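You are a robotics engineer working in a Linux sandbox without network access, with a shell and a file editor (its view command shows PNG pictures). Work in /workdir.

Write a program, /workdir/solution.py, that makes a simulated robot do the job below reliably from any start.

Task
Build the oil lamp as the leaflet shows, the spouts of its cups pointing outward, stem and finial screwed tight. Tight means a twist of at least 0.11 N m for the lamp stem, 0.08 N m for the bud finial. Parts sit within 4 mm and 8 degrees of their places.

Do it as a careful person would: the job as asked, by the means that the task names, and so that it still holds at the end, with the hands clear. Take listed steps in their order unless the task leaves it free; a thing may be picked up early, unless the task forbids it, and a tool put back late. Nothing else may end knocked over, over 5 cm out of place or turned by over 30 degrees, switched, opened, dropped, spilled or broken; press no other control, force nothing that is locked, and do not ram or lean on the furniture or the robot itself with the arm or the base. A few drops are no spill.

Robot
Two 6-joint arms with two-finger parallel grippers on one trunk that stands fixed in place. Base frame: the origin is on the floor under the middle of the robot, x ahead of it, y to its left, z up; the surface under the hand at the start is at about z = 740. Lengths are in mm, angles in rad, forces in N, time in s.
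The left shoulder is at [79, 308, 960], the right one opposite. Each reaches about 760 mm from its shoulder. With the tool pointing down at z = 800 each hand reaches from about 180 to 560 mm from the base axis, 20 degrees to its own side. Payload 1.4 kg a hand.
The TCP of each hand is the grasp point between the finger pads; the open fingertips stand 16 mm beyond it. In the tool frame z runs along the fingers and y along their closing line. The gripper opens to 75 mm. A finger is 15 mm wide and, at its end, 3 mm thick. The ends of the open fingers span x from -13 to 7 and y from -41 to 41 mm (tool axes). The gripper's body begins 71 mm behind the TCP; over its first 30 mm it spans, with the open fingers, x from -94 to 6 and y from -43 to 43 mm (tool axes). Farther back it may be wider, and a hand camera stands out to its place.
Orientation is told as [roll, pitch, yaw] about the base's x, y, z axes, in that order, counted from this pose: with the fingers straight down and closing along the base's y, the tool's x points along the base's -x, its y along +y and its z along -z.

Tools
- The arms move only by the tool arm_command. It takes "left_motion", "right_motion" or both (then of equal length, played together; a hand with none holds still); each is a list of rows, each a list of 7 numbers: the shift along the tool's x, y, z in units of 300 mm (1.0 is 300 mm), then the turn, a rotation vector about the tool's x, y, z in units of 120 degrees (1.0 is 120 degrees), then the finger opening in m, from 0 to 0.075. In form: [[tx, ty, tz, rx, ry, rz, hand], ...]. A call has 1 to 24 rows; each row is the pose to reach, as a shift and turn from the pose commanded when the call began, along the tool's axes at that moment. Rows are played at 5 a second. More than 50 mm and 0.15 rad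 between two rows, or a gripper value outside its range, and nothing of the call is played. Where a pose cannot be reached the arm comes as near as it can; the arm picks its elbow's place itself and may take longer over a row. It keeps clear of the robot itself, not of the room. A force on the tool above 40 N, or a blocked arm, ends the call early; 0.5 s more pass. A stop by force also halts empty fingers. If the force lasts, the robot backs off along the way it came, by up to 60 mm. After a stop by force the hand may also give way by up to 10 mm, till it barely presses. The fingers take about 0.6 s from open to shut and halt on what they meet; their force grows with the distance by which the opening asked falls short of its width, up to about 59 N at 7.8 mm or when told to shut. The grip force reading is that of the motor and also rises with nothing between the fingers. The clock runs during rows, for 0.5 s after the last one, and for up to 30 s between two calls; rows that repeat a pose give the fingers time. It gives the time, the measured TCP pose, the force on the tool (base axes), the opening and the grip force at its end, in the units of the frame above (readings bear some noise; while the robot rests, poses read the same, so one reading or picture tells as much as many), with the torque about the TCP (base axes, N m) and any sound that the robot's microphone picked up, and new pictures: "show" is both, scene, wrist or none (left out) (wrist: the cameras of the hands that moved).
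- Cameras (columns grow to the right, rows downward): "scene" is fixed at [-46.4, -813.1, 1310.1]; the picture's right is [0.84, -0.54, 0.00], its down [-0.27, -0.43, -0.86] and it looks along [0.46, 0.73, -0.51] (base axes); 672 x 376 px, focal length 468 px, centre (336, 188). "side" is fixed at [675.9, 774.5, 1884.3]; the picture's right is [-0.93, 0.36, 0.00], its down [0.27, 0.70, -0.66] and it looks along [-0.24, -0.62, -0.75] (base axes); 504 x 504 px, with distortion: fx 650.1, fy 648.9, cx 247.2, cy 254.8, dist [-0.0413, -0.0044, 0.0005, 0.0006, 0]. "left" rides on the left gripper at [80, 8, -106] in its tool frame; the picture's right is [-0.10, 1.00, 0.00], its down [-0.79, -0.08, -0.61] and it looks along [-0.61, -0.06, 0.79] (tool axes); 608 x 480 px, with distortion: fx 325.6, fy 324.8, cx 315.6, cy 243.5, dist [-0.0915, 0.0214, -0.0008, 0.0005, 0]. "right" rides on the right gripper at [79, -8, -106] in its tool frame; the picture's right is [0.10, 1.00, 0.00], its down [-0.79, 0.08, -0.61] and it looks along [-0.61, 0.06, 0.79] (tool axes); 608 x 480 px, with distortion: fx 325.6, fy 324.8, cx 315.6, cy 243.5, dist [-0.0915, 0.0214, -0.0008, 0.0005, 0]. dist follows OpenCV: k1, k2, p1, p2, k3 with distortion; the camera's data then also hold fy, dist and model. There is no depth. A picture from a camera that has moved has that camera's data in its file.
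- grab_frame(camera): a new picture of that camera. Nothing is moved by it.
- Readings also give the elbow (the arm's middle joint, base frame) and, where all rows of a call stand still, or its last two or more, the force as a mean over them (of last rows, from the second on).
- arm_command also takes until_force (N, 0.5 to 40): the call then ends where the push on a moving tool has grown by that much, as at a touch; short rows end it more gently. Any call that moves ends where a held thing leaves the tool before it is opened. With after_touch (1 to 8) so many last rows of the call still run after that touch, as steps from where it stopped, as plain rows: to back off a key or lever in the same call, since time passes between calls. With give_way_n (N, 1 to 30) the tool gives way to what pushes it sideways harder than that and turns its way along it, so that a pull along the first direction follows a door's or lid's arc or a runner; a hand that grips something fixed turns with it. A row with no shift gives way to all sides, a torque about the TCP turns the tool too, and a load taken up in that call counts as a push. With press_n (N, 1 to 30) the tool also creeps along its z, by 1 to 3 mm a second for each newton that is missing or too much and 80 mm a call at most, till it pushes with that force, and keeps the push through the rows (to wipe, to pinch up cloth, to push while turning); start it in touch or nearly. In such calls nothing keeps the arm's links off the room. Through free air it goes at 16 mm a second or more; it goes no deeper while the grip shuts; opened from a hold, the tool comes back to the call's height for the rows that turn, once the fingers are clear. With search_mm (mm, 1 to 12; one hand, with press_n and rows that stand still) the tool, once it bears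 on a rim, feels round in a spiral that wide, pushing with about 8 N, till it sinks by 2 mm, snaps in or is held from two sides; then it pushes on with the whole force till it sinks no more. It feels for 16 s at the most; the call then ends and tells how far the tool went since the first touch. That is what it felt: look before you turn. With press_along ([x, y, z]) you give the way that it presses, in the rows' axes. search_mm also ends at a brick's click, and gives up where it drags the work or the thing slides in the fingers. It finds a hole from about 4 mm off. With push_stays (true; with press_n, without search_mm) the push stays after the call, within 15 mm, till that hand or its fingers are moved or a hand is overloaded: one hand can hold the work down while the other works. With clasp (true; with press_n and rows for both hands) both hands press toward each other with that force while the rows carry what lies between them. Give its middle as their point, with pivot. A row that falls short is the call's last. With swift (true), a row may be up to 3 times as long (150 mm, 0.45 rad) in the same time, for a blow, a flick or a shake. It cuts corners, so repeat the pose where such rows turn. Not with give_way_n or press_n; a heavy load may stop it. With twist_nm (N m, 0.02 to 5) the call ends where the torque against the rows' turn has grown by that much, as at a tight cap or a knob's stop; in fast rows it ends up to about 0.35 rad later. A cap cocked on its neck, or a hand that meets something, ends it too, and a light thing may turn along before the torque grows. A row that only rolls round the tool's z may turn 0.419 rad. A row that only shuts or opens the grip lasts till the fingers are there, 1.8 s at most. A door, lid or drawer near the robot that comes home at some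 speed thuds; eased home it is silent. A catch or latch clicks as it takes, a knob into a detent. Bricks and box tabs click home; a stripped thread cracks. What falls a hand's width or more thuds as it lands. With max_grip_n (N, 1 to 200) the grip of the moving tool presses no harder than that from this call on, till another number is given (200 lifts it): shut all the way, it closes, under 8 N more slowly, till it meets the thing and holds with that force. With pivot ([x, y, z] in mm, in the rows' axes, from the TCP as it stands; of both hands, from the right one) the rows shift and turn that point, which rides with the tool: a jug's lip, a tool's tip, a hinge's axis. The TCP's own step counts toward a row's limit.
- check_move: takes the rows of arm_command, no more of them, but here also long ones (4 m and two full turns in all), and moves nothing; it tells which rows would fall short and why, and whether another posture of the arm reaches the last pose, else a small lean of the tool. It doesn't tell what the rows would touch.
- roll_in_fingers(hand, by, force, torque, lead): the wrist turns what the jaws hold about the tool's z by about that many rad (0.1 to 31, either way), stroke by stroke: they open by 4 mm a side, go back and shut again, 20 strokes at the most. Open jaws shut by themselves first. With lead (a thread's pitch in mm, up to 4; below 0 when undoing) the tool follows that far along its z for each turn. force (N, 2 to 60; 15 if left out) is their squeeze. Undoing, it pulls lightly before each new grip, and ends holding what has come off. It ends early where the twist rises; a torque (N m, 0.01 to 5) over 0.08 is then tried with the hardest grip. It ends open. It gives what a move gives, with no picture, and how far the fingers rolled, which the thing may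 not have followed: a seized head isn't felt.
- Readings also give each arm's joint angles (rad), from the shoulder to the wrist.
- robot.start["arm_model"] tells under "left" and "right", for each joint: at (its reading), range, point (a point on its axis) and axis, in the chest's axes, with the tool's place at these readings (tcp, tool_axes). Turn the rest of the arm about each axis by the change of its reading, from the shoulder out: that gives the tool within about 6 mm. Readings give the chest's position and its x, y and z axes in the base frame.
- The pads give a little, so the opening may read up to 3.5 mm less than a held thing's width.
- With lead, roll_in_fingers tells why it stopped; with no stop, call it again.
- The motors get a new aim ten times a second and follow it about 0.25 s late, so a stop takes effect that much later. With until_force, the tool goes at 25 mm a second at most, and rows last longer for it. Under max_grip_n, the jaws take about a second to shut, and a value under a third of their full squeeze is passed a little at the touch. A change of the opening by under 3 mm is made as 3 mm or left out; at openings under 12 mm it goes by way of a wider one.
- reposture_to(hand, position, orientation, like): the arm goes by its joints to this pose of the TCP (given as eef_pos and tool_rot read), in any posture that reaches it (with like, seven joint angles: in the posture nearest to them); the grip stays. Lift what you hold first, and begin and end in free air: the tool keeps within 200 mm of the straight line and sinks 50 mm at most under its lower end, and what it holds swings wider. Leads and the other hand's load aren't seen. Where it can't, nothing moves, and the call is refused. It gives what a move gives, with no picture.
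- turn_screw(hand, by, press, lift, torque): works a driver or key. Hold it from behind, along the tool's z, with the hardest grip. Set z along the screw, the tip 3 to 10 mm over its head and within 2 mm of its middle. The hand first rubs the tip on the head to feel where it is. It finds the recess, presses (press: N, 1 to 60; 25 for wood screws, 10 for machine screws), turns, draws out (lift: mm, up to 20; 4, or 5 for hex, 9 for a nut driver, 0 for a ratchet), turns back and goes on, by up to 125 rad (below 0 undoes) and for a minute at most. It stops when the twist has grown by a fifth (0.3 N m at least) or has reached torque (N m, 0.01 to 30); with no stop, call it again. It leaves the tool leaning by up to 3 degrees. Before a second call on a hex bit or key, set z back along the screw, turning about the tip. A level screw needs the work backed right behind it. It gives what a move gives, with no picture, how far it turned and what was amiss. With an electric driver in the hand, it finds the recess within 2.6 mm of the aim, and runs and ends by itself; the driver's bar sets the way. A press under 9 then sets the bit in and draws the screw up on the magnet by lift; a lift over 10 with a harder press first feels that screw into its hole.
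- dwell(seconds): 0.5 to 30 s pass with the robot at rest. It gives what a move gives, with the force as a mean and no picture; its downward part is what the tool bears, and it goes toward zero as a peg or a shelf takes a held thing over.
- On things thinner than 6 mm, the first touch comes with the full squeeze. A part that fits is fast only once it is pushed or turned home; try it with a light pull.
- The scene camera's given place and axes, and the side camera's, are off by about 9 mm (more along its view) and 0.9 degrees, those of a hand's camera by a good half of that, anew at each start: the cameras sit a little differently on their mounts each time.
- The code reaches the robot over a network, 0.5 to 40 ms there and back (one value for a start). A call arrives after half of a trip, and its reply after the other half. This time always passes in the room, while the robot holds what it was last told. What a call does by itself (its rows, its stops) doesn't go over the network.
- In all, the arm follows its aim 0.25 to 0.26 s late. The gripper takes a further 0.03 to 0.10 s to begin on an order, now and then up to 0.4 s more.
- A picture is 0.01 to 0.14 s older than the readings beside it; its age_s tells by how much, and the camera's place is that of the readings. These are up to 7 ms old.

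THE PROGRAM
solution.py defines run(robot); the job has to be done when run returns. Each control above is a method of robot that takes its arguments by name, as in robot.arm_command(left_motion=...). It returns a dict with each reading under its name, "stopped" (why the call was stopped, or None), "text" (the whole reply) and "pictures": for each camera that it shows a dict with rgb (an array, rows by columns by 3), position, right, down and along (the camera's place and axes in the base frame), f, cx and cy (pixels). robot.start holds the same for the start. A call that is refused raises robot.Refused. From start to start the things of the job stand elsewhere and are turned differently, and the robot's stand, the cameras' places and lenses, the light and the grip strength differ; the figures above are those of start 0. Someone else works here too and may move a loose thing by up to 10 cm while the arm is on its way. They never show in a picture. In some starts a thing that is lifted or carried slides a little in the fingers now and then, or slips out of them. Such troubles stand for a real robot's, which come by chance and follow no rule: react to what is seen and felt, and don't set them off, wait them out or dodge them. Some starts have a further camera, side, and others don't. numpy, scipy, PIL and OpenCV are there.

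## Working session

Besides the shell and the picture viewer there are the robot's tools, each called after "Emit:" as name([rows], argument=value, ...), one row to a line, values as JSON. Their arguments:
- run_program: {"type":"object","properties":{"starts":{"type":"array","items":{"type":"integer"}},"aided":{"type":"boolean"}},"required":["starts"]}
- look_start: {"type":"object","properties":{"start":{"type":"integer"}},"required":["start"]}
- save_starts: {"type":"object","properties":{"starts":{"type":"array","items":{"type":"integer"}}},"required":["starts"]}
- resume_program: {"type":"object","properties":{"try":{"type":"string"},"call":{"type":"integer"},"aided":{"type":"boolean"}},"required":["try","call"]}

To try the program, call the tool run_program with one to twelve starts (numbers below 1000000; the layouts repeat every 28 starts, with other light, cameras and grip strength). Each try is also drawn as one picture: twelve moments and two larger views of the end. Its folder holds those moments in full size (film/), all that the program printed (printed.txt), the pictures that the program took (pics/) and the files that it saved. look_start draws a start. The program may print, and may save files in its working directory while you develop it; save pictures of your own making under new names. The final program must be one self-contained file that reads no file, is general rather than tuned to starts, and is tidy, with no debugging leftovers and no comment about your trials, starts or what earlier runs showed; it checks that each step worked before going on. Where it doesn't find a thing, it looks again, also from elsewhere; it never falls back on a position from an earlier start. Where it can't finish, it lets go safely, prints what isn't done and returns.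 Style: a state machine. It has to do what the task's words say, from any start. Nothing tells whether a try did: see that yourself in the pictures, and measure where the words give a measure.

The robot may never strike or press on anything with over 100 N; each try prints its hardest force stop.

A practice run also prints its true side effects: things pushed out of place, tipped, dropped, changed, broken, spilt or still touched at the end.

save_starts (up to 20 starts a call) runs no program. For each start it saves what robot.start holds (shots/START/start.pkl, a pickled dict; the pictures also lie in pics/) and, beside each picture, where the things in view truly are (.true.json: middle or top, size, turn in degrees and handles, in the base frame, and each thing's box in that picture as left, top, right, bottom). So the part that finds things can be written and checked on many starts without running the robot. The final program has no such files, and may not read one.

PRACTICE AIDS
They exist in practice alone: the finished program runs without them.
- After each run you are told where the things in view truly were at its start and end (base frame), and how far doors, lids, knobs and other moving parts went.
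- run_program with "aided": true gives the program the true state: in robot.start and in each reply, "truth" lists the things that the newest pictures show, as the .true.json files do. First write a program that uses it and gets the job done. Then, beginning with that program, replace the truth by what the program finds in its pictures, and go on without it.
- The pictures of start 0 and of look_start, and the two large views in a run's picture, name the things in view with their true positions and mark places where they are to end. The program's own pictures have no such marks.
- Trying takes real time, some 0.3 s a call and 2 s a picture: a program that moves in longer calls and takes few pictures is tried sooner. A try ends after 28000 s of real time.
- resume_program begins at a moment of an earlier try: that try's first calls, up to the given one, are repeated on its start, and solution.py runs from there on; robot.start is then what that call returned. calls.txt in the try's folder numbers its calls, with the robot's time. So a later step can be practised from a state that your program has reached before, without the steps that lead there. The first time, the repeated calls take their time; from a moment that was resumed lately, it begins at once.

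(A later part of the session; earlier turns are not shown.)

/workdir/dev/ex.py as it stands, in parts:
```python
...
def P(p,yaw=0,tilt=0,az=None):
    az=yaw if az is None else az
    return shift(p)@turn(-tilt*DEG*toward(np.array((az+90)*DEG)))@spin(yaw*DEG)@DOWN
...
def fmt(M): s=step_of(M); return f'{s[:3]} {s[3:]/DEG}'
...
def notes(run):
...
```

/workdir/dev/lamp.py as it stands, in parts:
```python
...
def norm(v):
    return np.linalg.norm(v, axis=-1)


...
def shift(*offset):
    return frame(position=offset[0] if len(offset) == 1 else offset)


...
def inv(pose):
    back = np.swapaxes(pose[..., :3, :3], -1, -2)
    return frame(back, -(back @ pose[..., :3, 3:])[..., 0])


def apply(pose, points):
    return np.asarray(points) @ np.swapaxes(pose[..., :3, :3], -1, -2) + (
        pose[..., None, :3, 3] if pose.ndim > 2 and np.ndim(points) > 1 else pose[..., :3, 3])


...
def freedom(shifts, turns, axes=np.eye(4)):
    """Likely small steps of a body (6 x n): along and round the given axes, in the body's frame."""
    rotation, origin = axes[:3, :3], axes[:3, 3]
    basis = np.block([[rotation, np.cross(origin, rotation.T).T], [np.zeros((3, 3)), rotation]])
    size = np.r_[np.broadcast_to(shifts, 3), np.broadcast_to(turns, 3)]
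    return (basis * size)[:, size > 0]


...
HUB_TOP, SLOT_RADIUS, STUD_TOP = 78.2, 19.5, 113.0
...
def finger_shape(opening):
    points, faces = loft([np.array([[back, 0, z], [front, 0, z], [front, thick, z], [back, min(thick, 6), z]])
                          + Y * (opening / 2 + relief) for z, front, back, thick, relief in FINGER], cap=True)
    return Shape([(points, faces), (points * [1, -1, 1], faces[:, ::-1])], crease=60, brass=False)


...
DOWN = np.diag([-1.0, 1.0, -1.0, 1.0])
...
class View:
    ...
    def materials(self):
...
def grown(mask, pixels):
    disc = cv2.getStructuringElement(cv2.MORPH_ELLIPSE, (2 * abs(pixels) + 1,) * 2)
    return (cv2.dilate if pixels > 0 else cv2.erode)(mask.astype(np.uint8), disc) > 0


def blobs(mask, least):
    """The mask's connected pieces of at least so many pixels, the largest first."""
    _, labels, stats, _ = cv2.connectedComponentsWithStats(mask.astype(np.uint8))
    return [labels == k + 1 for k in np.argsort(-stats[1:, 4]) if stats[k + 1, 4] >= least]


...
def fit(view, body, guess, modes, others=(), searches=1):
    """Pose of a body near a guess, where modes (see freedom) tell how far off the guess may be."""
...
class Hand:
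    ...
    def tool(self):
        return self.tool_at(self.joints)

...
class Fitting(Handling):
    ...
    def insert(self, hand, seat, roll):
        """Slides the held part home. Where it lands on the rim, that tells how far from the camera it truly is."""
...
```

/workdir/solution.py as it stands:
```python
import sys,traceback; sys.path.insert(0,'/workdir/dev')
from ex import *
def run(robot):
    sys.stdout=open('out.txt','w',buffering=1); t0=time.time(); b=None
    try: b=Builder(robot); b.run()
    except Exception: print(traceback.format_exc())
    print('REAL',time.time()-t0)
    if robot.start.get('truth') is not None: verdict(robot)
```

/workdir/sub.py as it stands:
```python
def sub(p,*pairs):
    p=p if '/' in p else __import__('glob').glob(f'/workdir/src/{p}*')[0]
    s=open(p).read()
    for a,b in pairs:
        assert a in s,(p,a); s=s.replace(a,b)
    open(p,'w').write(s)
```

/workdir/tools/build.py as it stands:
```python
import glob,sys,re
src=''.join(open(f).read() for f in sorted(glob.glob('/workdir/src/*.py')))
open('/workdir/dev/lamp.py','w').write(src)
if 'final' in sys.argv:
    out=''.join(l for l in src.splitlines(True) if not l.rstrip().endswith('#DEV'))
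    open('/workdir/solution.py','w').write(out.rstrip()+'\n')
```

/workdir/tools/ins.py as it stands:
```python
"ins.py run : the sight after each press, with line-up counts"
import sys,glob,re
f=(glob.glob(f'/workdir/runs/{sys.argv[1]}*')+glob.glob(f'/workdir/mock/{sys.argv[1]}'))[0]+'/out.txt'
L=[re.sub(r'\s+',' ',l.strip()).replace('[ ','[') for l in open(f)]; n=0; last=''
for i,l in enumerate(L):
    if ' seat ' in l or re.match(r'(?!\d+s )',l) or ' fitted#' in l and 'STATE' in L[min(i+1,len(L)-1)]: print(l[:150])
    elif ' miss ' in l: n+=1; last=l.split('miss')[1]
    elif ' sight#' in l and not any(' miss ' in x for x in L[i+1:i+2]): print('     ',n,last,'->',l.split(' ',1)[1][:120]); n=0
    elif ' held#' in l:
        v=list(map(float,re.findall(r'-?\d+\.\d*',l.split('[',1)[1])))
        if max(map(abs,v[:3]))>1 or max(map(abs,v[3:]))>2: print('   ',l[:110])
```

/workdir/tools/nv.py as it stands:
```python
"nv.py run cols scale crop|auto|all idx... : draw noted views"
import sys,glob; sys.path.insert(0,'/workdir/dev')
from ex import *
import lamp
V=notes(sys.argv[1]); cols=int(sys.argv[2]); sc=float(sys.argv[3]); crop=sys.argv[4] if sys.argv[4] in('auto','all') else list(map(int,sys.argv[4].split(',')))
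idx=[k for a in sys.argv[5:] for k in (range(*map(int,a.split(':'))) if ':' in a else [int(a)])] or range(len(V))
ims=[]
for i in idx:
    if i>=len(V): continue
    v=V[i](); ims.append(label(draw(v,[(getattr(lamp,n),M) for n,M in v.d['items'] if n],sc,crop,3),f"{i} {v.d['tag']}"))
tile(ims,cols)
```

View /workdir/tmp/a.png

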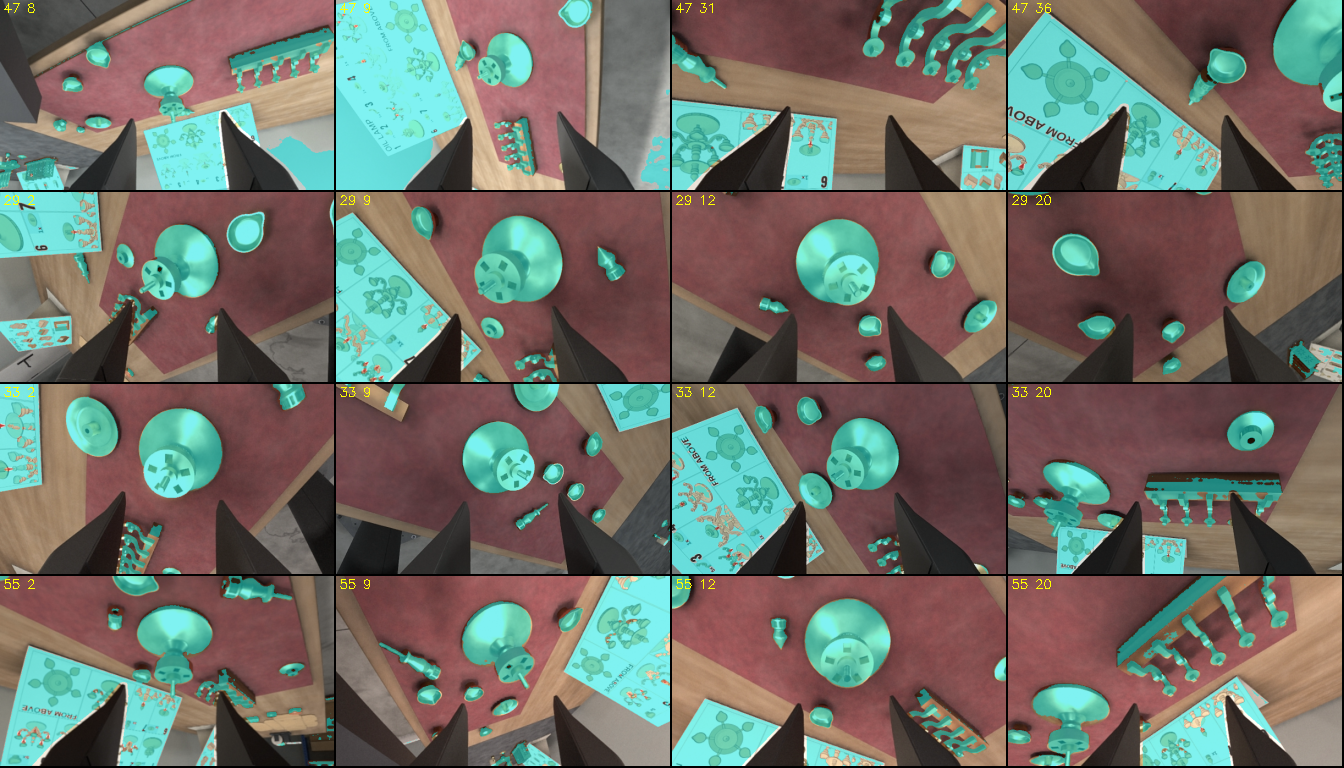

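```bash
cd /workdir; python - <<'E'
from sub import sub
sub('55',
("""        for blob in blobs(materials.metal, 1500)[:3]:
            if materials.felt[grown(blob, 6) & ~grown(blob, 3)].mean() > 0.35:""",
"""        for blob in blobs(grown(grown(materials.metal, -4), 4), 1500)[:4]:
            if materials.felt[grown(blob, 7) & ~grown(blob, 4)].mean() > 0.35:"""),
("""                    found = fit(view, body, pose, freedom([5, 5, 7], [0.035, 0.035, 0.12], shift(0, 0, 40)), searches=3)
""","""                    nearer = np.r_[0.05 * apply(inv(pose), view.pose[:3, 3]), 0, 0, 0]
                    modes = np.c_[freedom(4, [0.06, 0.06, 0.15], shift(0, 0, 40)), nearer]
                    found = fit(view, body, pose, modes, searches=3)
"""),
("""(15 if sure else 50):""","""(15 if sure else 30 + 0.12 * norm((pose - view.pose)[:3, 3])):"""),
)
E
python tools/build.py; python tools/ins.py 036_start29 | head -120; grep -n "errors\|site" runs/036_start*/out.txt | cut -c1-220
```

```text
38s seat arm left 4 0.41 0.00 6.25
    38s held#67 0.56 0.56 117 [-2.25 -0.65 3.14][-0.08 -1.13 0.07]
      3  [0.23 -0.44] 0.01 8.30 -> sight#72 0.66 0.60 [0.28 -0.02 13.79][0.03 3.14 0.15] [2.3, -2.9, 12.6]
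      2  [0.33 -0.22] 0.13 6.82 -> sight#75 0.65 0.55 [0.4 0.11 1.61][-0.07 1.76 0. ] [0.0, -1.1, 6.0]
39s fitted#77 arm 4 0.64 179 [0.22 -0.06 0.05][-0.55 1.53 0.07]
    39s held#80 0.47 0.48 128 [-1.39 0.29 0.34][0.16 0.27 0.06]
39s seat arm left 0 1.38 0.00 5.26
      2  [-0.19 -0.04] -0.32 7.56 -> sight#85 0.57 0.58 [0.14 -0.11 -0.02][0.55 0.03 0.07] [1.1, -1.2, 5.5]
40s fitted#87 arm 0 0.55 189 [0.29 -0.15 -0.02][-0.57 1.56 0. ]
40s seat arm left 3 0.92 0.00 5.60
    40s held#91 0.55 0.55 121 [-1.23 -0.58 1.72][-0.66 -0.72 -0.13]
      2  [-0.15 0.17] 0.19 7.65 -> sight#95 0.54 0.59 [0.3 -0.21 -0.73][-0.57 -0.57 0.12] [1.5, -1.1, 6.3]
41s fitted#97 arm 3 0.45 192 [0.2 0.05 -0.04][-0.44 1.47 -0.1 ]
    41s held#100 0.45 0.46 134 [-1.09 0.08 0.59][-0.24 0.31 -0.11]
41s seat arm left 1 0.73 0.00 5.39
mount: stopped in row 5 (left hand): the held thing left the tool; the commanded pose is now the measured one
the arm has fallen
43s fitted#105 arm 3 0.53 223 [0.88 -0.13 -0.04][0.35 1.05 -1.15]
    44s held#113 0.49 0.48 107 [-0.6 -0.29 -1.18][-0.28 0.47 -0.56]
44s seat arm left 1 4.22 0.00 5.07
      2  [0.23 0.12] -0.19 9.37 -> sight#118 0.47 0.58 [0.06 0.46 13.83][0.38 0.53 -0.09] [0.4, 0.6, 14.1]
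      3  [0.1 0.22] -0.14 8.36 -> sight#122 0.46 0.61 [0.34 -0.3 4.27][0.59 0.09 0.01] [0.9, 0.2, 6.8]
      0  [0.1 0.22] -0.14 8.36 -> sight#123 0.46 0.61 [0.4 -0.27 4.31][0.01 0.28 -0.14] [1.2, 1.4, 12.0]
      0  [0.1 0.22] -0.14 8.36 -> sight#124 0.47 0.62 [0.43 -0.27 4.29][-0.23 0.31 -0.13] [0.5, 2.6, 17.2]
      2  [-0.26 -0.11] -0.13 9.80 -> sight#127 0.45 0.60 [0.05 -0.05 4.5 ][0.41 0.05 0.04] [2.0, 0.3, 9.4]
      0  [-0.26 -0.11] -0.13 9.80 -> sight#128 0.46 0.61 [0.11 -0.09 4.51][0.36 0.49 -0.19] [1.2, -0.1, 13.0]
      0  [-0.26 -0.11] -0.13 9.80 -> sight#129 0.46 0.59 [0.16 -0.09 4.49][0.21 0.47 -0.24] [0.7, 1.4, 17.1]
      2  [-0.25 0.04] -0.09 8.46 -> sight#132 0.46 0.60 [0.12 0.01 4.81][0.39 0.19 -0.14] [0.6, 1.0, 9.4]
      0  [-0.25 0.04] -0.09 8.46 -> sight#133 0.46 0.60 [0.1 -0.01 4.84][-0.02 0.23 -0.14] [1.9, 1.1, 12.7]
      0  [-0.25 0.04] -0.09 8.46 -> sight#134 0.47 0.61 [0.18 0.07 4.83][-0.38 0.37 -0.18] [-0.2, 1.9, 17.4]
      3  [-0.45 0.08] -0.19 10.63 -> sight#138 0.45 0.60 [-0.35 -0.04 5.02][0.16 0.15 0.01] [1.5, -0.9, 9.1]
      0  [-0.45 0.08] -0.19 10.63 -> sight#139 0.47 0.61 [-0.3 0.05 4.96][-0.03 0.2 -0.04] [0.0, 0.8, 12.2]
      0  [-0.45 0.08] -0.19 10.63 -> sight#140 0.45 0.60 [-0.34 0.04 4.9 ][-0.19 0.17 -0.02] [0.6, 2.4, 17.0]
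      2  [-0.22 0.19] -0.10 5.88 -> sight#143 0.46 0.61 [-0.26 0.15 5.18][0.11 0.22 -0.07] [-0.2, 0.7, 7.7]
      0  [-0.22 0.19] -0.10 5.88 -> sight#144 0.46 0.60 [-0.26 0.11 5.12][0.06 0.31 -0.08] [0.2, 0.7, 13.3]
      0  [-0.22 0.19] -0.10 5.88 -> sight#145 0.45 0.61 [-0.25 0.17 5.15][-0.33 0.44 -0.12] [-0.2, 1.3, 16.2]
      2  [0.02 0.15] -0.12 8.69 -> sight#148 0.47 0.59 [-0.1 -1.74 16.1 ][-0.43 0.28 -0.04] [0.3, 0.7, 14.1]
mount: the arm does not go into its seat
50s fitted#153 arm 3 0.50 225 [1.85 -0.21 0.15][0.36 0.66 -2.54]
50s seat arm left 1 3.43 0.00 6.16
      2  [-0.21 0.14] -0.33 8.11 -> sight#158 0.47 0.61 [0.41 -0.03 4.68][0.24 0.01 0.07] [2.6, 0.6, 9.2]
      0  [-0.21 0.14] -0.33 8.11 -> sight#159 0.47 0.60 [0.4 -0.03 4.59][0.17 -0.1 -0.2 ] [1.4, 1.6, 13.0]
      0  [-0.21 0.14] -0.33 8.11 -> sight#160 0.47 0.59 [0.38 -0.04 4.53][0.06 -0.1 -0.23] [0.0, 2.8, 16.0]
      5  [-0.33 0.45] -0.05 6.79 -> sight#166 0.46 0.61 [0. 0.07 4.79][0.35 -0.16 -0.2 ] [1.5, -0.1, 10.0]
      0  [-0.33 0.45] -0.05 6.79 -> sight#167 0.47 0.60 [0.09 0.13 4.71][0.13 0.08 -0.12] [0.7, 0.5, 13.7]
      0  [-0.33 0.45] -0.05 6.79 -> sight#168 0.47 0.61 [0.09 0.12 4.65][-0.04 0.28 -0.1 ] [0.4, 1.3, 16.1]
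      4  [-0.04 0.14] -0.16 6.64 -> sight#173 0.47 0.60 [-0.02 -0.04 4.83][0.47 0.05 -0.05] [3.8, -0.4, 9.4]
      0  [-0.04 0.14] -0.16 6.64 -> sight#174 0.47 0.61 [0. -0.03 4.8 ][0.2 0.14 -0.03] [1.5, 0.8, 11.8]
      0  [-0.04 0.14] -0.16 6.64 -> sight#175 0.48 0.61 [-0.01 -0.01 4.76][-0.04 0.15 -0.02] [0.1, 2.3, 17.2]
      3  [0.02 0.3 ] 0.00 6.84 -> sight#179 0.46 0.59 [-0.03 -0.17 4.97][0.18 -0.16 -0.02] [1.8, -0.3, 9.2]
      0  [0.02 0.3 ] 0.00 6.84 -> sight#180 0.47 0.60 [0.01 -0.14 4.9 ][0. 0.25 0.1 ] [0.5, 1.0, 10.3]
      0  [0.02 0.3 ] 0.00 6.84 -> sight#181 0.46 0.58 [-0.11 -0.18 4.82][-0.05 0.17 0.18] [-0.2, 2.5, 15.1]
      2  [0.23 0.16] -0.07 6.64 -> sight#184 0.47 0.62 [-0.41 0.02 5.24][0.41 0.11 -0.11] [1.2, -0.2, 9.3]
      0  [0.23 0.16] -0.07 6.64 -> sight#185 0.48 0.59 [-0.45 0.04 5.11][0.17 0.44 -0.24] [0.9, 0.6, 13.1]
      0  [0.23 0.16] -0.07 6.64 -> sight#186 0.48 0.59 [-0.34 0.04 5.18][0.03 0.62 -0.24] [-0.2, 1.0, 16.8]
      2  [0.42 0.17] -0.09 9.73 -> sight#189 0.48 0.55 [-0.22 1.17 16.3 ][0.41 0.44 -0.16] [0.5, 1.4, 14.1]
      2  [0.05 -0.32] -0.18 9.27 -> sight#192 0.46 0.61 [0.22 -0.06 4.88][0.21 0.08 -0.04] [1.9, 0.3, 9.1]
      0  [0.05 -0.32] -0.18 9.27 -> sight#193 0.47 0.61 [0.22 -0.01 4.83][-0.08 0.09 -0.03] [0.8, 1.3, 12.4]
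      0  [0.05 -0.32] -0.18 9.27 -> sight#194 0.47 0.62 [0.25 0.01 4.87][-0.43 0.25 -0.07] [0.3, 2.1, 16.7]
mount: the arm does not go into its seat
57s fitted#199 arm 3 0.51 226 [1.5 -0.05 0.29][0.49 0.94 -2.54]
57s seat arm left 1 3.10 0.00 6.03
    58s held#200 0.45 0.45 124 [-0.86 -0.04 0.56][0.22 3.04 -0.29]
    58s held#204 0.47 0.47 117 [-0.5 -0.38 -1.17][-0.5 0.43 -0.45]
58s seat arm left 1 2.97 0.00 5.35
      3  [0.45 -0.19] -0.32 9.66 -> sight#210 0.48 0.57 [0.02 0.58 14.17][-0.23 -0.08 -0.43] [1.0, 1.6, 13.3]
      3  [-0.04 -0.21] 0.07 9.78 -> sight#214 0.48 0.61 [0.45 -0.05 3.28][0.52 0.02 -0.26] [1.8, -1.2, 8.2]
      0  [-0.04 -0.21] 0.07 9.78 -> sight#215 0.49 0.62 [0.52 -0.02 3.36][0.05 0.26 -0.26] [1.9, 0.8, 10.9]
      0  [-0.04 -0.21] 0.07 9.78 -> sight#216 0.48 0.59 [0.63 -0.01 3.41][0.03 0.39 -0.31] [-0.3, 2.5, 14.3]
      5  [-0.93 0.45] 0.03 7.20 -> sight#222 0.47 0.63 [0.26 -0.23 3.65][0.41 -0.19 -0.16] [0.8, -0.2, 7.4]
      0  [-0.93 0.45] 0.03 7.20 -> sight#223 0.48 0.61 [0.13 -0.17 3.53][0.02 -0.24 -0.11] [1.8, 0.7, 13.1]
      0  [-0.93 0.45] 0.03 7.20 -> sight#224 0.47 0.61 [0.1 -0.16 3.45][-0.28 -0.26 -0.1 ] [1.4, 2.3, 15.7]
      3  [0.37 -0.05] 0.24 6.51 -> sight#228 0.49 0.60 [0.52 0.2 3.58][0.28 0.17 -0.15] [1.4, -0.2, 8.4]
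      0  [0.37 -0.05] 0.24 6.51 -> sight#229 0.48 0.58 [0.4 0.2 3.45][0.15 0.09 -0.12] [0.9, 0.8, 11.6]
      0  [0.37 -0.05] 0.24 6.51 -> sight#230 0.48 0.57 [0.47 0.21 3.52][-0.16 0.27 -0.11] [1.4, 2.9, 15.0]
      3  [0.1 -0.32] -0.04 9.71 -> sight#234 0.48 0.58 [0.1 0.24 3.67][0.29 0.22 0.1 ] [1.0, 0.0, 7.6]
      0  [0.1 -0.32] -0.04 9.71 -> sight#235 0.48 0.58 [0.18 0.23 3.76][0.11 0.37 0.11] [1.0, 0.0, 11.3]
      0  [0.1 -0.32] -0.04 9.71 -> sight#236 0.48 0.60 [0.15 0.28 3.71][-0.14 0.33 0.08] [0.2, 2.0, 14.3]
      2  [-0.26 0.03] -0.17 9.48 -> sight#239 0.47 0.61 [0.09 -0.07 3.82][0.41 0.16 0.08] [2.4, 0.9, 8.2]
      0  [-0.26 0.03] -0.17 9.48 -> sight#240 0.47 0.62 [0.12 -0.05 3.8 ][0.32 0.17 0.08] [1.0, 0.9, 11.8]
      0  [-0.26 0.03] -0.17 9.48 -> sight#241 0.48 0.61 [0.13 -0.05 3.8 ][0.05 0.24 0.07] [0.8, 2.1, 15.6]
      2  [0.42 -0.22] -0.08 7.07 -> sight#244 0.47 0.61 [0.25 0.23 3.9 ][0.17 -0.1 -0.13] [1.8, 0.0, 9.3]
      0  [0.42 -0.22] -0.08 7.07 -> sight#245 0.48 0.59 [0.28 0.21 3.93][0.06 0.53 -0.01] [2.2, 0.2, 11.8]
      0  [0.42 -0.22] -0.08 7.07 -> sight#246 0.48 0.56 [0.28 0.22 3.87][-0.07 0.5 -0.02] [0.6, 2.0, 15.5]
mount: the arm does not go into its seat
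65s fitted#251 arm 3 0.51 229 [2.02 -0.18 0.16][0.43 0.96 -2.62]
65s seat arm left 1 4.75 0.00 5.83
    65s held#252 0.53 0.54 123 [-1.19 0.2 0.29][0.44 3.86 -0.2 ]
      2  [0.03 -0.11] -0.03 9.18 -> sight#262 0.38 0.59 [0.03 0.23 15.03][-0.16 -0.21 -0.38] [0.9, 0.4, 13.4]
mount: stopped in row 2 (left hand): the force on the tool passed its limit at 40 N (the readings are from after the stop); the commanded pose is now 
68s fitted#267 arm 3 0.52 223 [1.61 -0.22 0.18][0.38 0.78 -2.73]
68s seat arm left 1 5.21 0.00 9.79
70s seat arm left 1 2.90 0.00 5.41
      5  [0.01 -0.13] -0.27 11.40 -> sight#280 0.41 0.57 [0.31 0.31 14.3 ][0.62 0.31 -0.25] [1.5, 1.3, 14.2]
      2  [0.14 0.15] -0.21 5.33 -> sight#285 0.40 0.62 [-0.11 -0.65 3.36][0.07 -0.17 -0. ] [1.5, 0.7, 8.1]
      0  [0.14 0.15] -0.21 5.33 -> sight#288 0.40 0.62 [-0.2 -0.68 3.3 ][0.02 -0.21 0.04] [1.7, 1.4, 11.9]
      0  [0.14 0.15] -0.21 5.33 -> sight#291 0.39 0.61 [-0.18 -0.6 3.25][-0.16 -0.06 0.05] [-0.1, 2.0, 14.5]
      2  [-0.16 0.41] -0.29 7.12 -> sight#296 0.40 0.62 [-0.39 -0.74 3.32][0.13 -0.25 0.1 ] [1.5, -0.5, 8.9]
      0  [-0.16 0.41] -0.29 7.12 -> sight#299 0.40 0.60 [-0.35 -0.66 3.3 ][0.03 -0.15 -0.03] [1.5, 0.6, 11.8]
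      0  [-0.16 0.41] -0.29 7.12 -> sight#302 0.40 0.61 [-0.31 -0.59 3.3 ][-0.34 0.4 -0.12] [0.1, 1.8, 14.7]
      2  [-0.06 0.14] -0.33 8.19 -> sight#307 0.40 0.63 [-0.49 -0.77 3.31][0.14 0.02 0.21] [0.3, 1.8, 7.3]
      0  [-0.06 0.14] -0.33 8.19 -> sight#310 0.39 0.58 [-0.45 -0.77 3.32][0.1 0.05 0.16] [1.2, 0.9, 12.0]
      0  [-0.06 0.14] -0.33 8.19 -> sight#311 0.41 0.60 [-0.45 -0.69 3.33][-0.52 0.23 -0.42] [1.3, 1.8, 16.7]
      2  [-0.25 0.08] -0.15 7.95 -> sight#316 0.39 0.58 [-0.61 -0.72 3.35][0.15 -0.3 -0.02] [-0.3, 0.5, 7.8]
      0  [-0.25 0.08] -0.15 7.95 -> sight#317 0.41 0.59 [-0.45 -0.71 3.4 ][0.03 0.47 -0.29] [1.2, 0.0, 11.8]
      0  [-0.25 0.08] -0.15 7.95 -> sight#318 0.40 0.57 [-0.48 -0.67 3.34][-0.12 0.43 -0.33] [0.9, 1.2, 14.4]
      1  [0.27 -0.26] -0.08 6.17 -> sight#320 0.41 0.53 [0.12 0.91 15.88][0.29 0.97 -0.01] [1.2, 1.2, 13.8]
      2  [-0.29 0.04] -0.03 4.75 -> sight#325 0.39 0.60 [-0.44 -0.59 3.81][0.11 -0.31 -0.18] [1.3, -0.1, 8.6]
      0  [-0.29 0.04] -0.03 4.75 -> sight#328 0.39 0.57 [-0.42 -0.53 3.76][-0.28 -0.18 -0.14] [-0.4, 1.1, 11.3]
      0  [-0.29 0.04] -0.03 4.75 -> sight#331 0.40 0.59 [-0.45 -0.54 3.73][-0.29 -0.21 -0.11] [0.7, 2.2, 15.2]
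mount: the arm does not go into its seat
79s fitted#336 arm 3 0.52 224 [2.67 -0.54 0.33][0.44 0.31 -4.1 ]
79s seat arm left 1 4.90 0.00 6.07
      3  [-0.21 0.43] 0.11 7.77 -> sight#350 0.37 0.60 [-0.76 -1.16 4.37][-0.32 -0.48 -0.59] [-0.1, 0.0, 5.0]
      0  [-0.21 0.43] 0.11 7.77 -> sight#353 0.37 0.63 [-0.81 -1.19 4.19][-0.21 -0.21 -0.37] [-0.5, 0.6, 11.2]
      0  [-0.21 0.43] 0.11 7.77 -> sight#356 0.38 0.62 [-0.76 -1.24 4.21][-0.27 -0.05 -0.33] [0.7, 2.2, 15.7]
      3  [-0.17 0.29] 0.23 7.00 -> sight#368 0.37 0.63 [-1.02 -1.04 4.54][-0.45 -0.25 -0.32] [-0.3, 0.4, 5.2]
      0  [-0.17 0.29] 0.23 7.00 -> sight#371 0.37 0.62 [-1.01 -1.1 4.17][-0.34 0.13 -0.08] [-2.1, -0.2, 8.4]
      0  [-0.17 0.29] 0.23 7.00 -> sight#374 0.37 0.61 [-1.02 -1.1 4.14][-0.43 0.16 -0.07] [0.1, 0.9, 15.7]
      1  [-1.52 1.56] 0.36 -1.33 -> sight#380 0.38 0.60 [-1.06 -1.21 7.05][-0.24 0.16 -0.14] [-0.1, 0.7, 4.8]
runs/036_start29/out.txt:13:4s errors right [0.0, 0.49, 0.31, 3.37, 0.01, 1.13] [-2.98 0.4 -9.65][-0.1  0.3  0.47] [-0.01 -0.    0.38  0.07] [461.2   52.28  -0.04]
runs/036_start29/out.txt:24:11s errors left [1.18, -0.69, 0.52, 0.43, 1.53, -1.6] [ 4.36 -2.7  0.1 ][ 0.48 -0.16 -0.37] [0.02 0.06 0.5  0.04] [466.16  47.69  -0.76]
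runs/036_start29/out.txt:65:30s site [466.16  47.69 749.  ] [364.67  56.91 749.  ] 2.67 1.76
runs/036_start33/out.txt:13:5s errors right [0.0, -0.34, 0.37, 1.25, 1.1, -5.52] [1.12 0.42 0.4 ][-0.15 0.2 -0.05] [ 0.02 -0.02  0.53  0.01] [ 519.33 -106.54    0.35]
runs/036_start33/out.txt:24:10s errors left [1.02, -0.33, 0.63, -1.22, -0.16, 4.76] [-2.18 -0.52 -3.08][-0.4 -0.19 0.33] [-0.02  0.01  0.27  0.01] [ 521.52 -109.84   -0.38]
runs/036_start33/out.txt:51:19s site [ 521.52 -109.84  749.  ] [421.43 -58.91 749.  ] 7.55 3.15
runs/036_start47/out.txt:13:5s errors right [-0.0, -0.34, -0.37, 0.38, 0.18, 2.09] [ 4.02 -0.04 6.05][-0.23 0.19 -0.05] [0.03 0.03 0.42 0.03] [ 441.28 -369.96   26.63]
runs/036_start47/out.txt:28:8s errors left [0.0, 0.0, 0.0, 0.0, 0.0, 0.0] [ -2.36 -0.72 -10.37][-0.17 -0.25 -0.5 ] [0. 0. 0. 0.] [ 441.28 -369.96   26.63]
runs/036_start47/out.txt:98:42s site [ 441.28 -369.96  749.  ] [ 441.28 -369.96  749.  ] 1.40 1.40
runs/036_start55/out.txt:13:5s errors right [0.0, -0.59, 0.51, -0.4, 1.6, 2.57] [0.8 0.6 1.48][-0.32 -0.  0.19] [0.04 0.06 0.71 0.03] [375.35  48.34  -0.47]
runs/036_start55/out.txt:24:12s errors left [-0.69, 0.35, -0.38, 0.73, -0.99, 1.04] [ 0.64 -6.04 -7.2 ][ 0.5 -0.27 0.15] [-0.01  0.02  0.33 -0.01] [373.27  49.36   0.18]
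runs/036_start55/out.txt:48:20s site [373.27  49.36 749.  ] [373.27  49.36 749.  ] 1.28 1.28Exception ignored on flushing sys.stdout:
BrokenPipeError: [Errno 32] Broken pipe
```

```bash
cd /workdir; grep -h "fingers" runs/036_start29/out.txt | head -6; for r in 29 33 55 47; do echo == $r; grep -A3 "at grasp" runs/036_start$r/out.txt | grep "at grasp\|grip\|held" | sed 's/  */ /g; s/\[ /[/g' | cut -d' ' -f2- | awk '{printf "%s%s", ($1=="at"?"\n":" | "), $0}' | cut -c1-190; echo; done
```

```text
1s fingers right 0.73 [-2.42 0.68 -9.65][0.15 0.02 0.58]
1s fingers right 0.76 [-2.48 0.95 -9.92][0.22 0.04 0.58]
2s fingers right 0.66 [-2.46 0.94 -9.95][0.22 0.02 0.58]
5s fingers left 0.75 [ 4.47 -3.01 0.09][ 0.41 -0.21 -0.45]
6s fingers left 0.80 [ 4.17 -2.92 -0.01][ 0.44 -0.07 -0.38]
7s fingers left 0.71 [ 4.2 -2.91 -0.02][ 0.45 -0.09 -0.43]
== 29

at grasp [-0.16 0.33 0.5 ][-0.17 -0.43 0.21] [-0.6, -0.4, 1.8] | grip 20.80 | held#58 0.55 0.55 116 [-0.11 -0.03 -0.29][0.02 -0.01 -0.84]
at grasp [-1.51 -0.8 2.59][0.19 -0.07 0.29] [-2.6, 2.6, -0.1] | grip 59.50
at grasp [-1.7 -0.14 0.13][0.02 -0.19 -0.06] [1.2, 0.0, 1.7] | grip 7.10 | held#66 0.42 0.45 136 [-0.77 0.47 0.13][0.01 0.58 -0.11]
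at grasp [0.04 0.4 1.63][-0.1 0.09 -0.05] [-0.4, 1.2, 1.3] | grip 7.40 | held#80 0.47 0.48 128 [-1.39 0.29 0.34][0.16 0.27 0.06]
at grasp [-1.27 -0.42 0.11][-0.01 -0.1 0.21] [-1.1, -0.1, 2.3] | grip 7.40 | held#90 0.45 0.48 129 [-0.99 0.41 -0.02][-0.73 0.45 0.23]
at grasp [-0.68 0.05 0.13][0.07 -0.39 0.14] [0.2, 0.8, 0.9] | grip 7.40 | held#100 0.45 0.46 134 [-1.09 0.08 0.59][-0.24 0.31 -0.11]
at grasp [-0.08 -0.91 1.72][0.04 0.03 -0.25] [0.2, -0.7, 2.6] | grip 7.40 | held#113 0.49 0.48 107 [-0.6 -0.29 -1.18][-0.28 0.47 -0.56]
at grasp [0.14 -0.44 1.08][0.21 -0.11 0.04] [-0.1, -0.5, 1.6] | grip 7.40 | held#204 0.47 0.47 117 [-0.5 -0.38 -1.17][-0.5 0.43 -0.45]
at grasp [-0.5 1.06 1.46][-0.18 -0.18 0.11] [-0.2, -0.3, 0.8] | grip 7.40 | held#272 0.47 0.46 118 [-0.43 -0.13 -0.77][0.65 0.54 0.49]
at grasp [0.92 0.58 1.06][-0.04 0.11 0.04] [0.0, -1.4, 1.8] | grip 7.40 | held#438 0.48 0.49 116 [-0.54 -0.15 -1.05][0.37 0.3 0.42]
at grasp [0.55 1.17 1.24][-0.39 0.03 0.01] [0.5, -1.7, 1.9] | grip 7.40 | held#610 0.49 0.47 106 [-0.71 -0.16 -1.27][0.31 0.68 0.68]

== 33

at grasp [0.77 -0.6 2.18][-0.09 0.39 0.01] [0.7, 0.2, 2.2] | grip 59.20
at grasp [0.57 -0.88 -0.25][0.04 -0.21 0.23] [-4.3, 1.6, -0.5] | grip 6.80 | held#45 0.46 0.49 128 [-0.36 -0.05 -0.17][0.59 0.25 0.31]
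at grasp [-1.61 0.01 0.52][0.06 -0.25 -0.12] [-5.3, 1.1, 0.6] | grip 7.00 | held#59 0.52 0.52 130 [-1.26 -0. -0.24][-0.86 0.23 -0.04]
at grasp [0.86 0.27 0.32][-0.01 0.1 0.11] [-0.2, 0.9, 1.3] | grip 7.40
at grasp [-2.73 -1.69 -0.54][0.11 -0.51 0.07] [-0.5, -0.6, 1.4] | grip 6.80 | held#71 0.53 0.53 124 [-2.8 -0.26 4.03][-1.1 -0.42 0.36]
at grasp [0.25 -0.22 -0.19][-0.04 0.06 -0.02] [5.9, 4.5, 0.5] | grip 7.40
at grasp [-0.95 -1.34 0.31][0.38 -0. 0.03] [-6.9, 2.7, 1.2] | grip 7.00 | held#92 0.50 0.54 130 [-0.45 -0.16 0.29][-0.56 0.05 0.14]
at grasp [1.34 0.23 1.6 ][-0.12 -0.18 -0.25] [-3.2, -0.9, 0.9] | grip 7.40
at grasp [-0.28 -1.86 -0.83][0.11 -0.14 -0.06] [-4.8, 2.2, 0.6] | grip 6.80 | held#110 0.56 0.56 116 [-2.64 -0.16 3.34][-1.29 -0.5 0.12]
at grasp [1.49 0.03 -0.5 ][-0.07 0.22 -0.13] [-4.8, 1.3, 0.5] | grip 7.60 | held#115 0.57 0.56 124 [-0.7 -0.25 -0.29][-0.44 0.13 -0.32]
at grasp [1.68 -1.32 -0.04][0.14 0.46 -0.04] [-4.2, 1.5, 2.1] | grip 21.60 | held#136 0.61 0.61 192 [-2.58 -0.15 0.15][0.06 0.1 0.33]
at grasp [-0.07 0.93 0.75][-0.14 -0.06 -0.05] [-0.2, -1.1, 2.5] | grip 22.00 | held#150 0.56 0.56 203 [0.71 0.02 0.08][0.02 0.14 -0.31]
at grasp [1.5 -0.2 -0.11][0.13 0.6 -0.02] [0.3, 0.3, 1.5] | grip 22.20 | held#157 0.52 0.52 171 [-0.78 -0.24 0.38][0.03 0.17 0.08]
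at grasp [-0.12 0.05 2.51][0.18 -0.18 -0.14] [-0.3, -1.2, 1.3] | grip 22.20 | held#163 0.53 0.53 200 [-0.42 -0.05 1.18][-0.38 -0.02 -0.11]
at grasp [0.06 0.34 1.14][0.2 -0.02 0.13] [0.8, -0.2, 1.1] | grip 22.40
at grasp [0.1 -1.94 -1.63][0.46 0.08 -0.17] [0.2, -0.8, 1.2] | grip 39.80 | held#189 0.60 0.61 219 [-1.57 -0.17 0.08][-0.36 0.16 -0.14]
at grasp [-1.5 -1.8 -2.15][0.45 -0.46 0.37] [-0.3, -0.5, 1.5] | grip 40.80 | held#205 0.47 0.46 243 [0.39 -0.13 0.54][-0.11 -0.01 -0.07]
at grasp [-0.36 -1.94 -0.16][0.3 -0.04 0.23] [1.0, 0.2, 1.9] | grip 40.80 | held#226 0.43 0.43 246 [0.39 -0.07 0.77][-0.22 -0.16 0.27]
at grasp [0.29 -2.09 -2.01][0.13 0.21 -0.02] [-1.0, -1.0, 1.4] | grip 41.00 | held#243 0.67 0.67 222 [-1.39 -0.05 0.39][-0.59 0.28 0.57]
at grasp [2.03 -0.24 1.57][0.02 0.14 0.32] [-7.8, -1.0, 0.4] | grip 40.80 | held#258 0.64 0.63 210 [-0.06 -0.05 0.41][0.03 0.56 -0.31]
at grasp [-2.21 0.16 0.22][-0.08 -0.27 0.02] [-8.3, -2.2, 1.6] | grip 17.00 | held#277 0.52 0.52 273 [0.02 0.03 -0.97][-0. -1.86 -0.27]
at grasp [1.32 6.29 -10.19][-1.14 0.62 -0.44] [4.0, 5.1, 13.1] | grip 0.00
at grasp [-0.9 -2.23 3.43][0.29 0.08 0.21] [0.2, -0.1, 1.4] | grip 20.80 | held#311 0.54 0.55 111 [-0.31 -0.06 -0.59][-0.09 0.14 -0.03]
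at grasp [1.83 -1.87 -6.75][-0.16 1.32 -0.65] [-5.5, 4.8, 8.2] | grip 20.80 | held#325 0.63 0.63 119 [0.08 0.1 -0.42][-0.31 0.25 0.25]
at grasp [-0.21 -0.12 0.77][0.18 -0. -0.02] [6.2, 2.4, 2.1] | grip 20.60

== 55

at grasp [-1.96 -1.91 -1.43][0.68 -0.24 -0.14] [0.3, 0.3, 1.7] | grip 20.80 | held#41 0.59 0.58 109 [1.29 -0.16 0.03][0.06 0.52 2.71]
at grasp [-0.32 2.02 -1.75][-0.47 -0.1 0.07] [0.0, 0.6, 2.3] | grip 40.90 | held#47 0.46 0.46 223 [-0.98 -0.05 1.03][0.79 0.32 0.35]
at grasp [-0.49 -1.05 1.61][-0.01 -0. 0. ] [0.3, 0.1, 1.8] | grip 22.10 | held#52 0.56 0.56 200 [0.58 -0.31 -0.22][0.03 0.43 0.41]
at grasp [-0.7 0.86 0.75][0.14 -0.27 -0.08] [-0.8, 0.2, 2.1] | grip 7.30 | held#57 0.49 0.52 131 [-0.28 0.13 0.62][-0.28 0.14 -0.16]
at grasp [-0.15 0.32 0.29][-0.02 0.1 0.08] [0.3, 0.6, 1.4] | grip 7.10 | held#68 0.49 0.53 118 [0.04 0.13 0.26][0.27 0.3 -0.22]
at grasp [-1.16 -0.02 0.43][-0.01 -0.14 0. ] [-0.1, 0.7, 1.4] | grip 7.10 | held#82 0.54 0.54 114 [-2.75 -0.3 3.58][-0.14 -0.59 -0. ]
at grasp [-1.4 0.9 0.24][-0.06 -0.33 -0.08] [-0.5, -0.7, 1.8] | grip 7.30 | held#100 0.50 0.52 129 [-0.91 -0.09 0.76][0.59 0.41 -0.2 ]
at grasp [-0.44 -1.32 -0.23][0.5 0.1 -0.13] [1.1, -0.6, 1.6] | grip 20.80 | held#110 0.53 0.53 388 [-0.11 -0.19 0.39][-0.13 0.71 0.07]
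at grasp [0.58 0.39 0.37][-0.06 0.11 0.09] [0.5, -0.1, 0.9] | grip 7.30
at grasp [1.12 -0.49 1.34][0.19 0.41 0.19] [-1.3, -0.1, 1.4] | grip 7.60 | held#128 0.54 0.54 121 [-1.42 -0.36 0.24][0.5 0.07 0.86]
at grasp [0.56 0.7 0.97][-0.34 0.19 -0.23] [-0.3, -0.3, 2.5] | grip 21.80 | held#143 0.58 0.60 208 [0.53 -0.18 4.69][-0.29 0.33 -0.09]
at grasp [-1.19 -0.17 -0.42][0.2 0.07 -0.08] [-1.6, -0.7, 0.2] | grip 22.10 | held#154 0.52 0.52 157 [0.81 0.02 -0.6 ][-0.05 0.63 0.13]
at grasp [0.36 1.95 -1.86][-0.76 0.17 -0.01] [-1.0, 0.7, 1.6] | grip 22.50 | held#160 0.50 0.51 183 [-1.18 -0.14 1.55][0.79 0.5 -0.07]
at grasp [-0.9 -1.7 -0.93][0.23 0.12 -0.21] [-0.1, -0.5, 2.0] | grip 22.10
at grasp [0.08 -1.36 1.84][0.11 0.08 0.21] [-0.2, 0.1, 2.7] | grip 39.90 | held#186 0.55 0.55 224 [0.44 -0.2 -0.3 ][0.65 0.22 -0.06]
at grasp [-2.67 -3.38 -1.34][0.65 -0.53 0.12] [0.4, -0.2, 2.2] | grip 39.70 | held#208 0.41 0.41 228 [1.04 0.24 -0. ][-0.29 0.46 -0.06]
at grasp [-1.79 2.27 2.25][-0.02 -0.52 0.1 ] [1.1, 0.7, 1.5] | grip 40.90 | held#224 0.53 0.53 238 [-0.45 0.3 0.28][-0.14 0.42 0.37]
at grasp [-0.72 1.35 -2.4 ][-0.12 -0.66 0. ] [-1.7, 0.3, 2.3] | grip 40.90 | held#245 0.64 0.64 218 [0.62 -0.13 0.58][0.56 0.55 0.39]
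at grasp [0.21 -0.08 0.7 ][0.06 0.08 0.17] [-0.3, -1.2, 2.2] | grip 22.30
at grasp [-1.51 -3.88 -0.46][0.76 -0.17 -0.02] [-2.1, -1.8, 4.2] | grip 40.90 | held#262 0.37 0.38 265 [0.36 0.29 0.85][-0.15 -0.08 0.73]
at grasp [-0.21 0.29 -0.06][0.25 0.19 -0.09] [0.0, -1.3, 2.4] | grip 16.20 | held#291 0.40 0.40 287 [0.79 0.4 0.49][-0.08 0.03 -0.2 ]
at grasp [0.6 0.84 1.08][-0.24 0.27 -0.22] [-0.2, 0.1, 1.6] | grip 20.80 | held#308 0.62 0.63 111 [0.92 -0.15 0.76][0.18 0.84 -0.17]
at grasp [0.69 -1.37 2.43][-0.08 0.03 -0.13] [3.6, -2.7, 2.0] | grip 20.80

== 47

at grasp [-2.01 -0.91 -3.9 ][0.08 -0.69 -0.03] [-1.2, 0.5, 1.0] | grip 41.00 | held#90 0.52 0.52 240 [0.18 -0.09 -0.7 ][-0.48 0.8 0.07]
at grasp [-1.36 -0.8 -0.83][0.07 -0.23 -0.03] [-3.7, 1.1, 0.5] | grip 22.30 | held#96 0.52 0.52 179 [-0.73 -0.09 -0.24][0.06 -0.04 0.2 ]
at grasp [0.6 0.84 1.88][-0.15 -0.06 0.08] [-5.1, -0.8, -0.1] | grip 7.00 | held#104 0.51 0.51 120 [-4.12 -0.01 4.71][1.37 -1.16 -0.15]
at grasp [-1.92 1.35 -1.75][-0.2 -0.31 -0. ] [-5.9, -0.8, -0.2] | grip 7.00 | held#117 0.53 0.53 131 [-1.67 -0.16 2.07][0.55 -0.81 0.06]
at grasp [-1.26 0.79 -0.49][-0.19 -0.35 0.12] [0.0, -0.4, 1.2] | grip 7.10 | held#189 0.48 0.49 129 [-0.34 -0.02 0.38][0.42 0.39 0.16]
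at grasp [-0.11 1.26 -1.83][-0.12 0.16 0.19] [-8.6, 0.1, 0.8] | grip 20.60 | held#281 0.50 0.50 430 [-0.66 -0.12 -0.37][0.16 0.37 0.1 ]
at grasp [0.69 0.84 1.42][0.09 0.44 0.05] [1.2, 1.4, 2.3] | grip 7.50 | held#356 0.52 0.52 156 [-1.65 0.02 0.13][0.67 0.06 0.74]
```

```bash
cd /workdir; cat > tmp/t3.py <<'E'
import sys; sys.path.insert(0,'/workdir/dev')
from ex import *
import lamp
for run,idx in (('036_start29',(75,85,95,122,124,214,216,285,350)),):
  V=notes(run)
  for i in idx:
    v=V[i](); it=v.d['items']; A=it[0][1]; B=[M for n,M in it if n=='BASE'][0]
    F=finger_shape(v.opening); P=apply(inv(B)@v.tool,F.points); k=P[:,2].argmin()
    Q=apply(inv(A)@v.tool,F.points)
    print(i,'tip over hub',round(P[k,2]-HUB_TOP,2),'r',norm(P[k,:2]).round(1),'tip in arm',Q[k],'arm z',(inv(B)@A)[2,3]-HUB_TOP,'base z',B[2,3], 'tool in arm', fmt(inv(A)@v.tool@DOWN))
E
python tmp/t3.py; python tools/nv.py 036_start29 3 4 270,170,400,280 85 95 124 216 285 350
```

```text
75 tip over hub 5.03 r 19.4 tip in arm [-1.6  -6.41  3.36] arm z 1.6143066847696872 base z 748.7448399320323 tool in arm [ 1.91 -0.12 20.18] [ 0.12 -9.45  0.11]
85 tip over hub 0.47 r 17.3 tip in arm [-3.72 -6.66  0.54] arm z -0.015410791921297573 base z 748.7468271394736 tool in arm [ 1.16 -0.2  17.01] [ 0.02 -4.79  0.02]
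95 tip over hub 1.81 r 18.3 tip in arm [-2.59  6.55  2.63] arm z -0.7307031424185908 base z 749.1614036541336 tool in arm [ 2.23  0.41 19.24] [-1.23 -4.88 -0.23]
122 tip over hub 0.51 r 20.2 tip in arm [-0.86 -6.73 -3.7 ] arm z 4.27493432091039 base z 747.9899899807212 tool in arm [ 3.71 -0.12 12.8 ] [-0.47 -5.86  0.06]
124 tip over hub 0.42 r 19.9 tip in arm [-0.92  6.22 -3.85] arm z 4.2932765165833615 base z 746.8361112858742 tool in arm [ 3.64 -0.11 12.76] [-0.48 -5.94  0.08]
214 tip over hub 0.67 r 20.4 tip in arm [-0.6   6.3  -2.66] arm z 3.2777621276396047 base z 747.9542181534148 tool in arm [ 3.98  0.16 14.01] [-1.18 -5.79 -0.13]
216 tip over hub 0.63 r 20.4 tip in arm [-0.75  6.29 -2.79] arm z 3.4069052548594954 base z 747.046980632134 tool in arm [ 3.77  0.14 13.9 ] [-1.17 -6.01 -0.05]
285 tip over hub 0.47 r 21.2 tip in arm [ 0.44 -6.85 -2.88] arm z 3.3568702483221813 base z 748.1200763965397 tool in arm [ 4.92 -0.4  13.71] [ 0.22 -6.03  0.42]
350 tip over hub 0.74 r 21.2 tip in arm [ 0.95 -6.65 -3.67] arm z 4.368818652996808 base z 747.6869888977992 tool in arm [ 5.32 -0.31 12.98] [ 0.48 -6.51  0.1 ]
```

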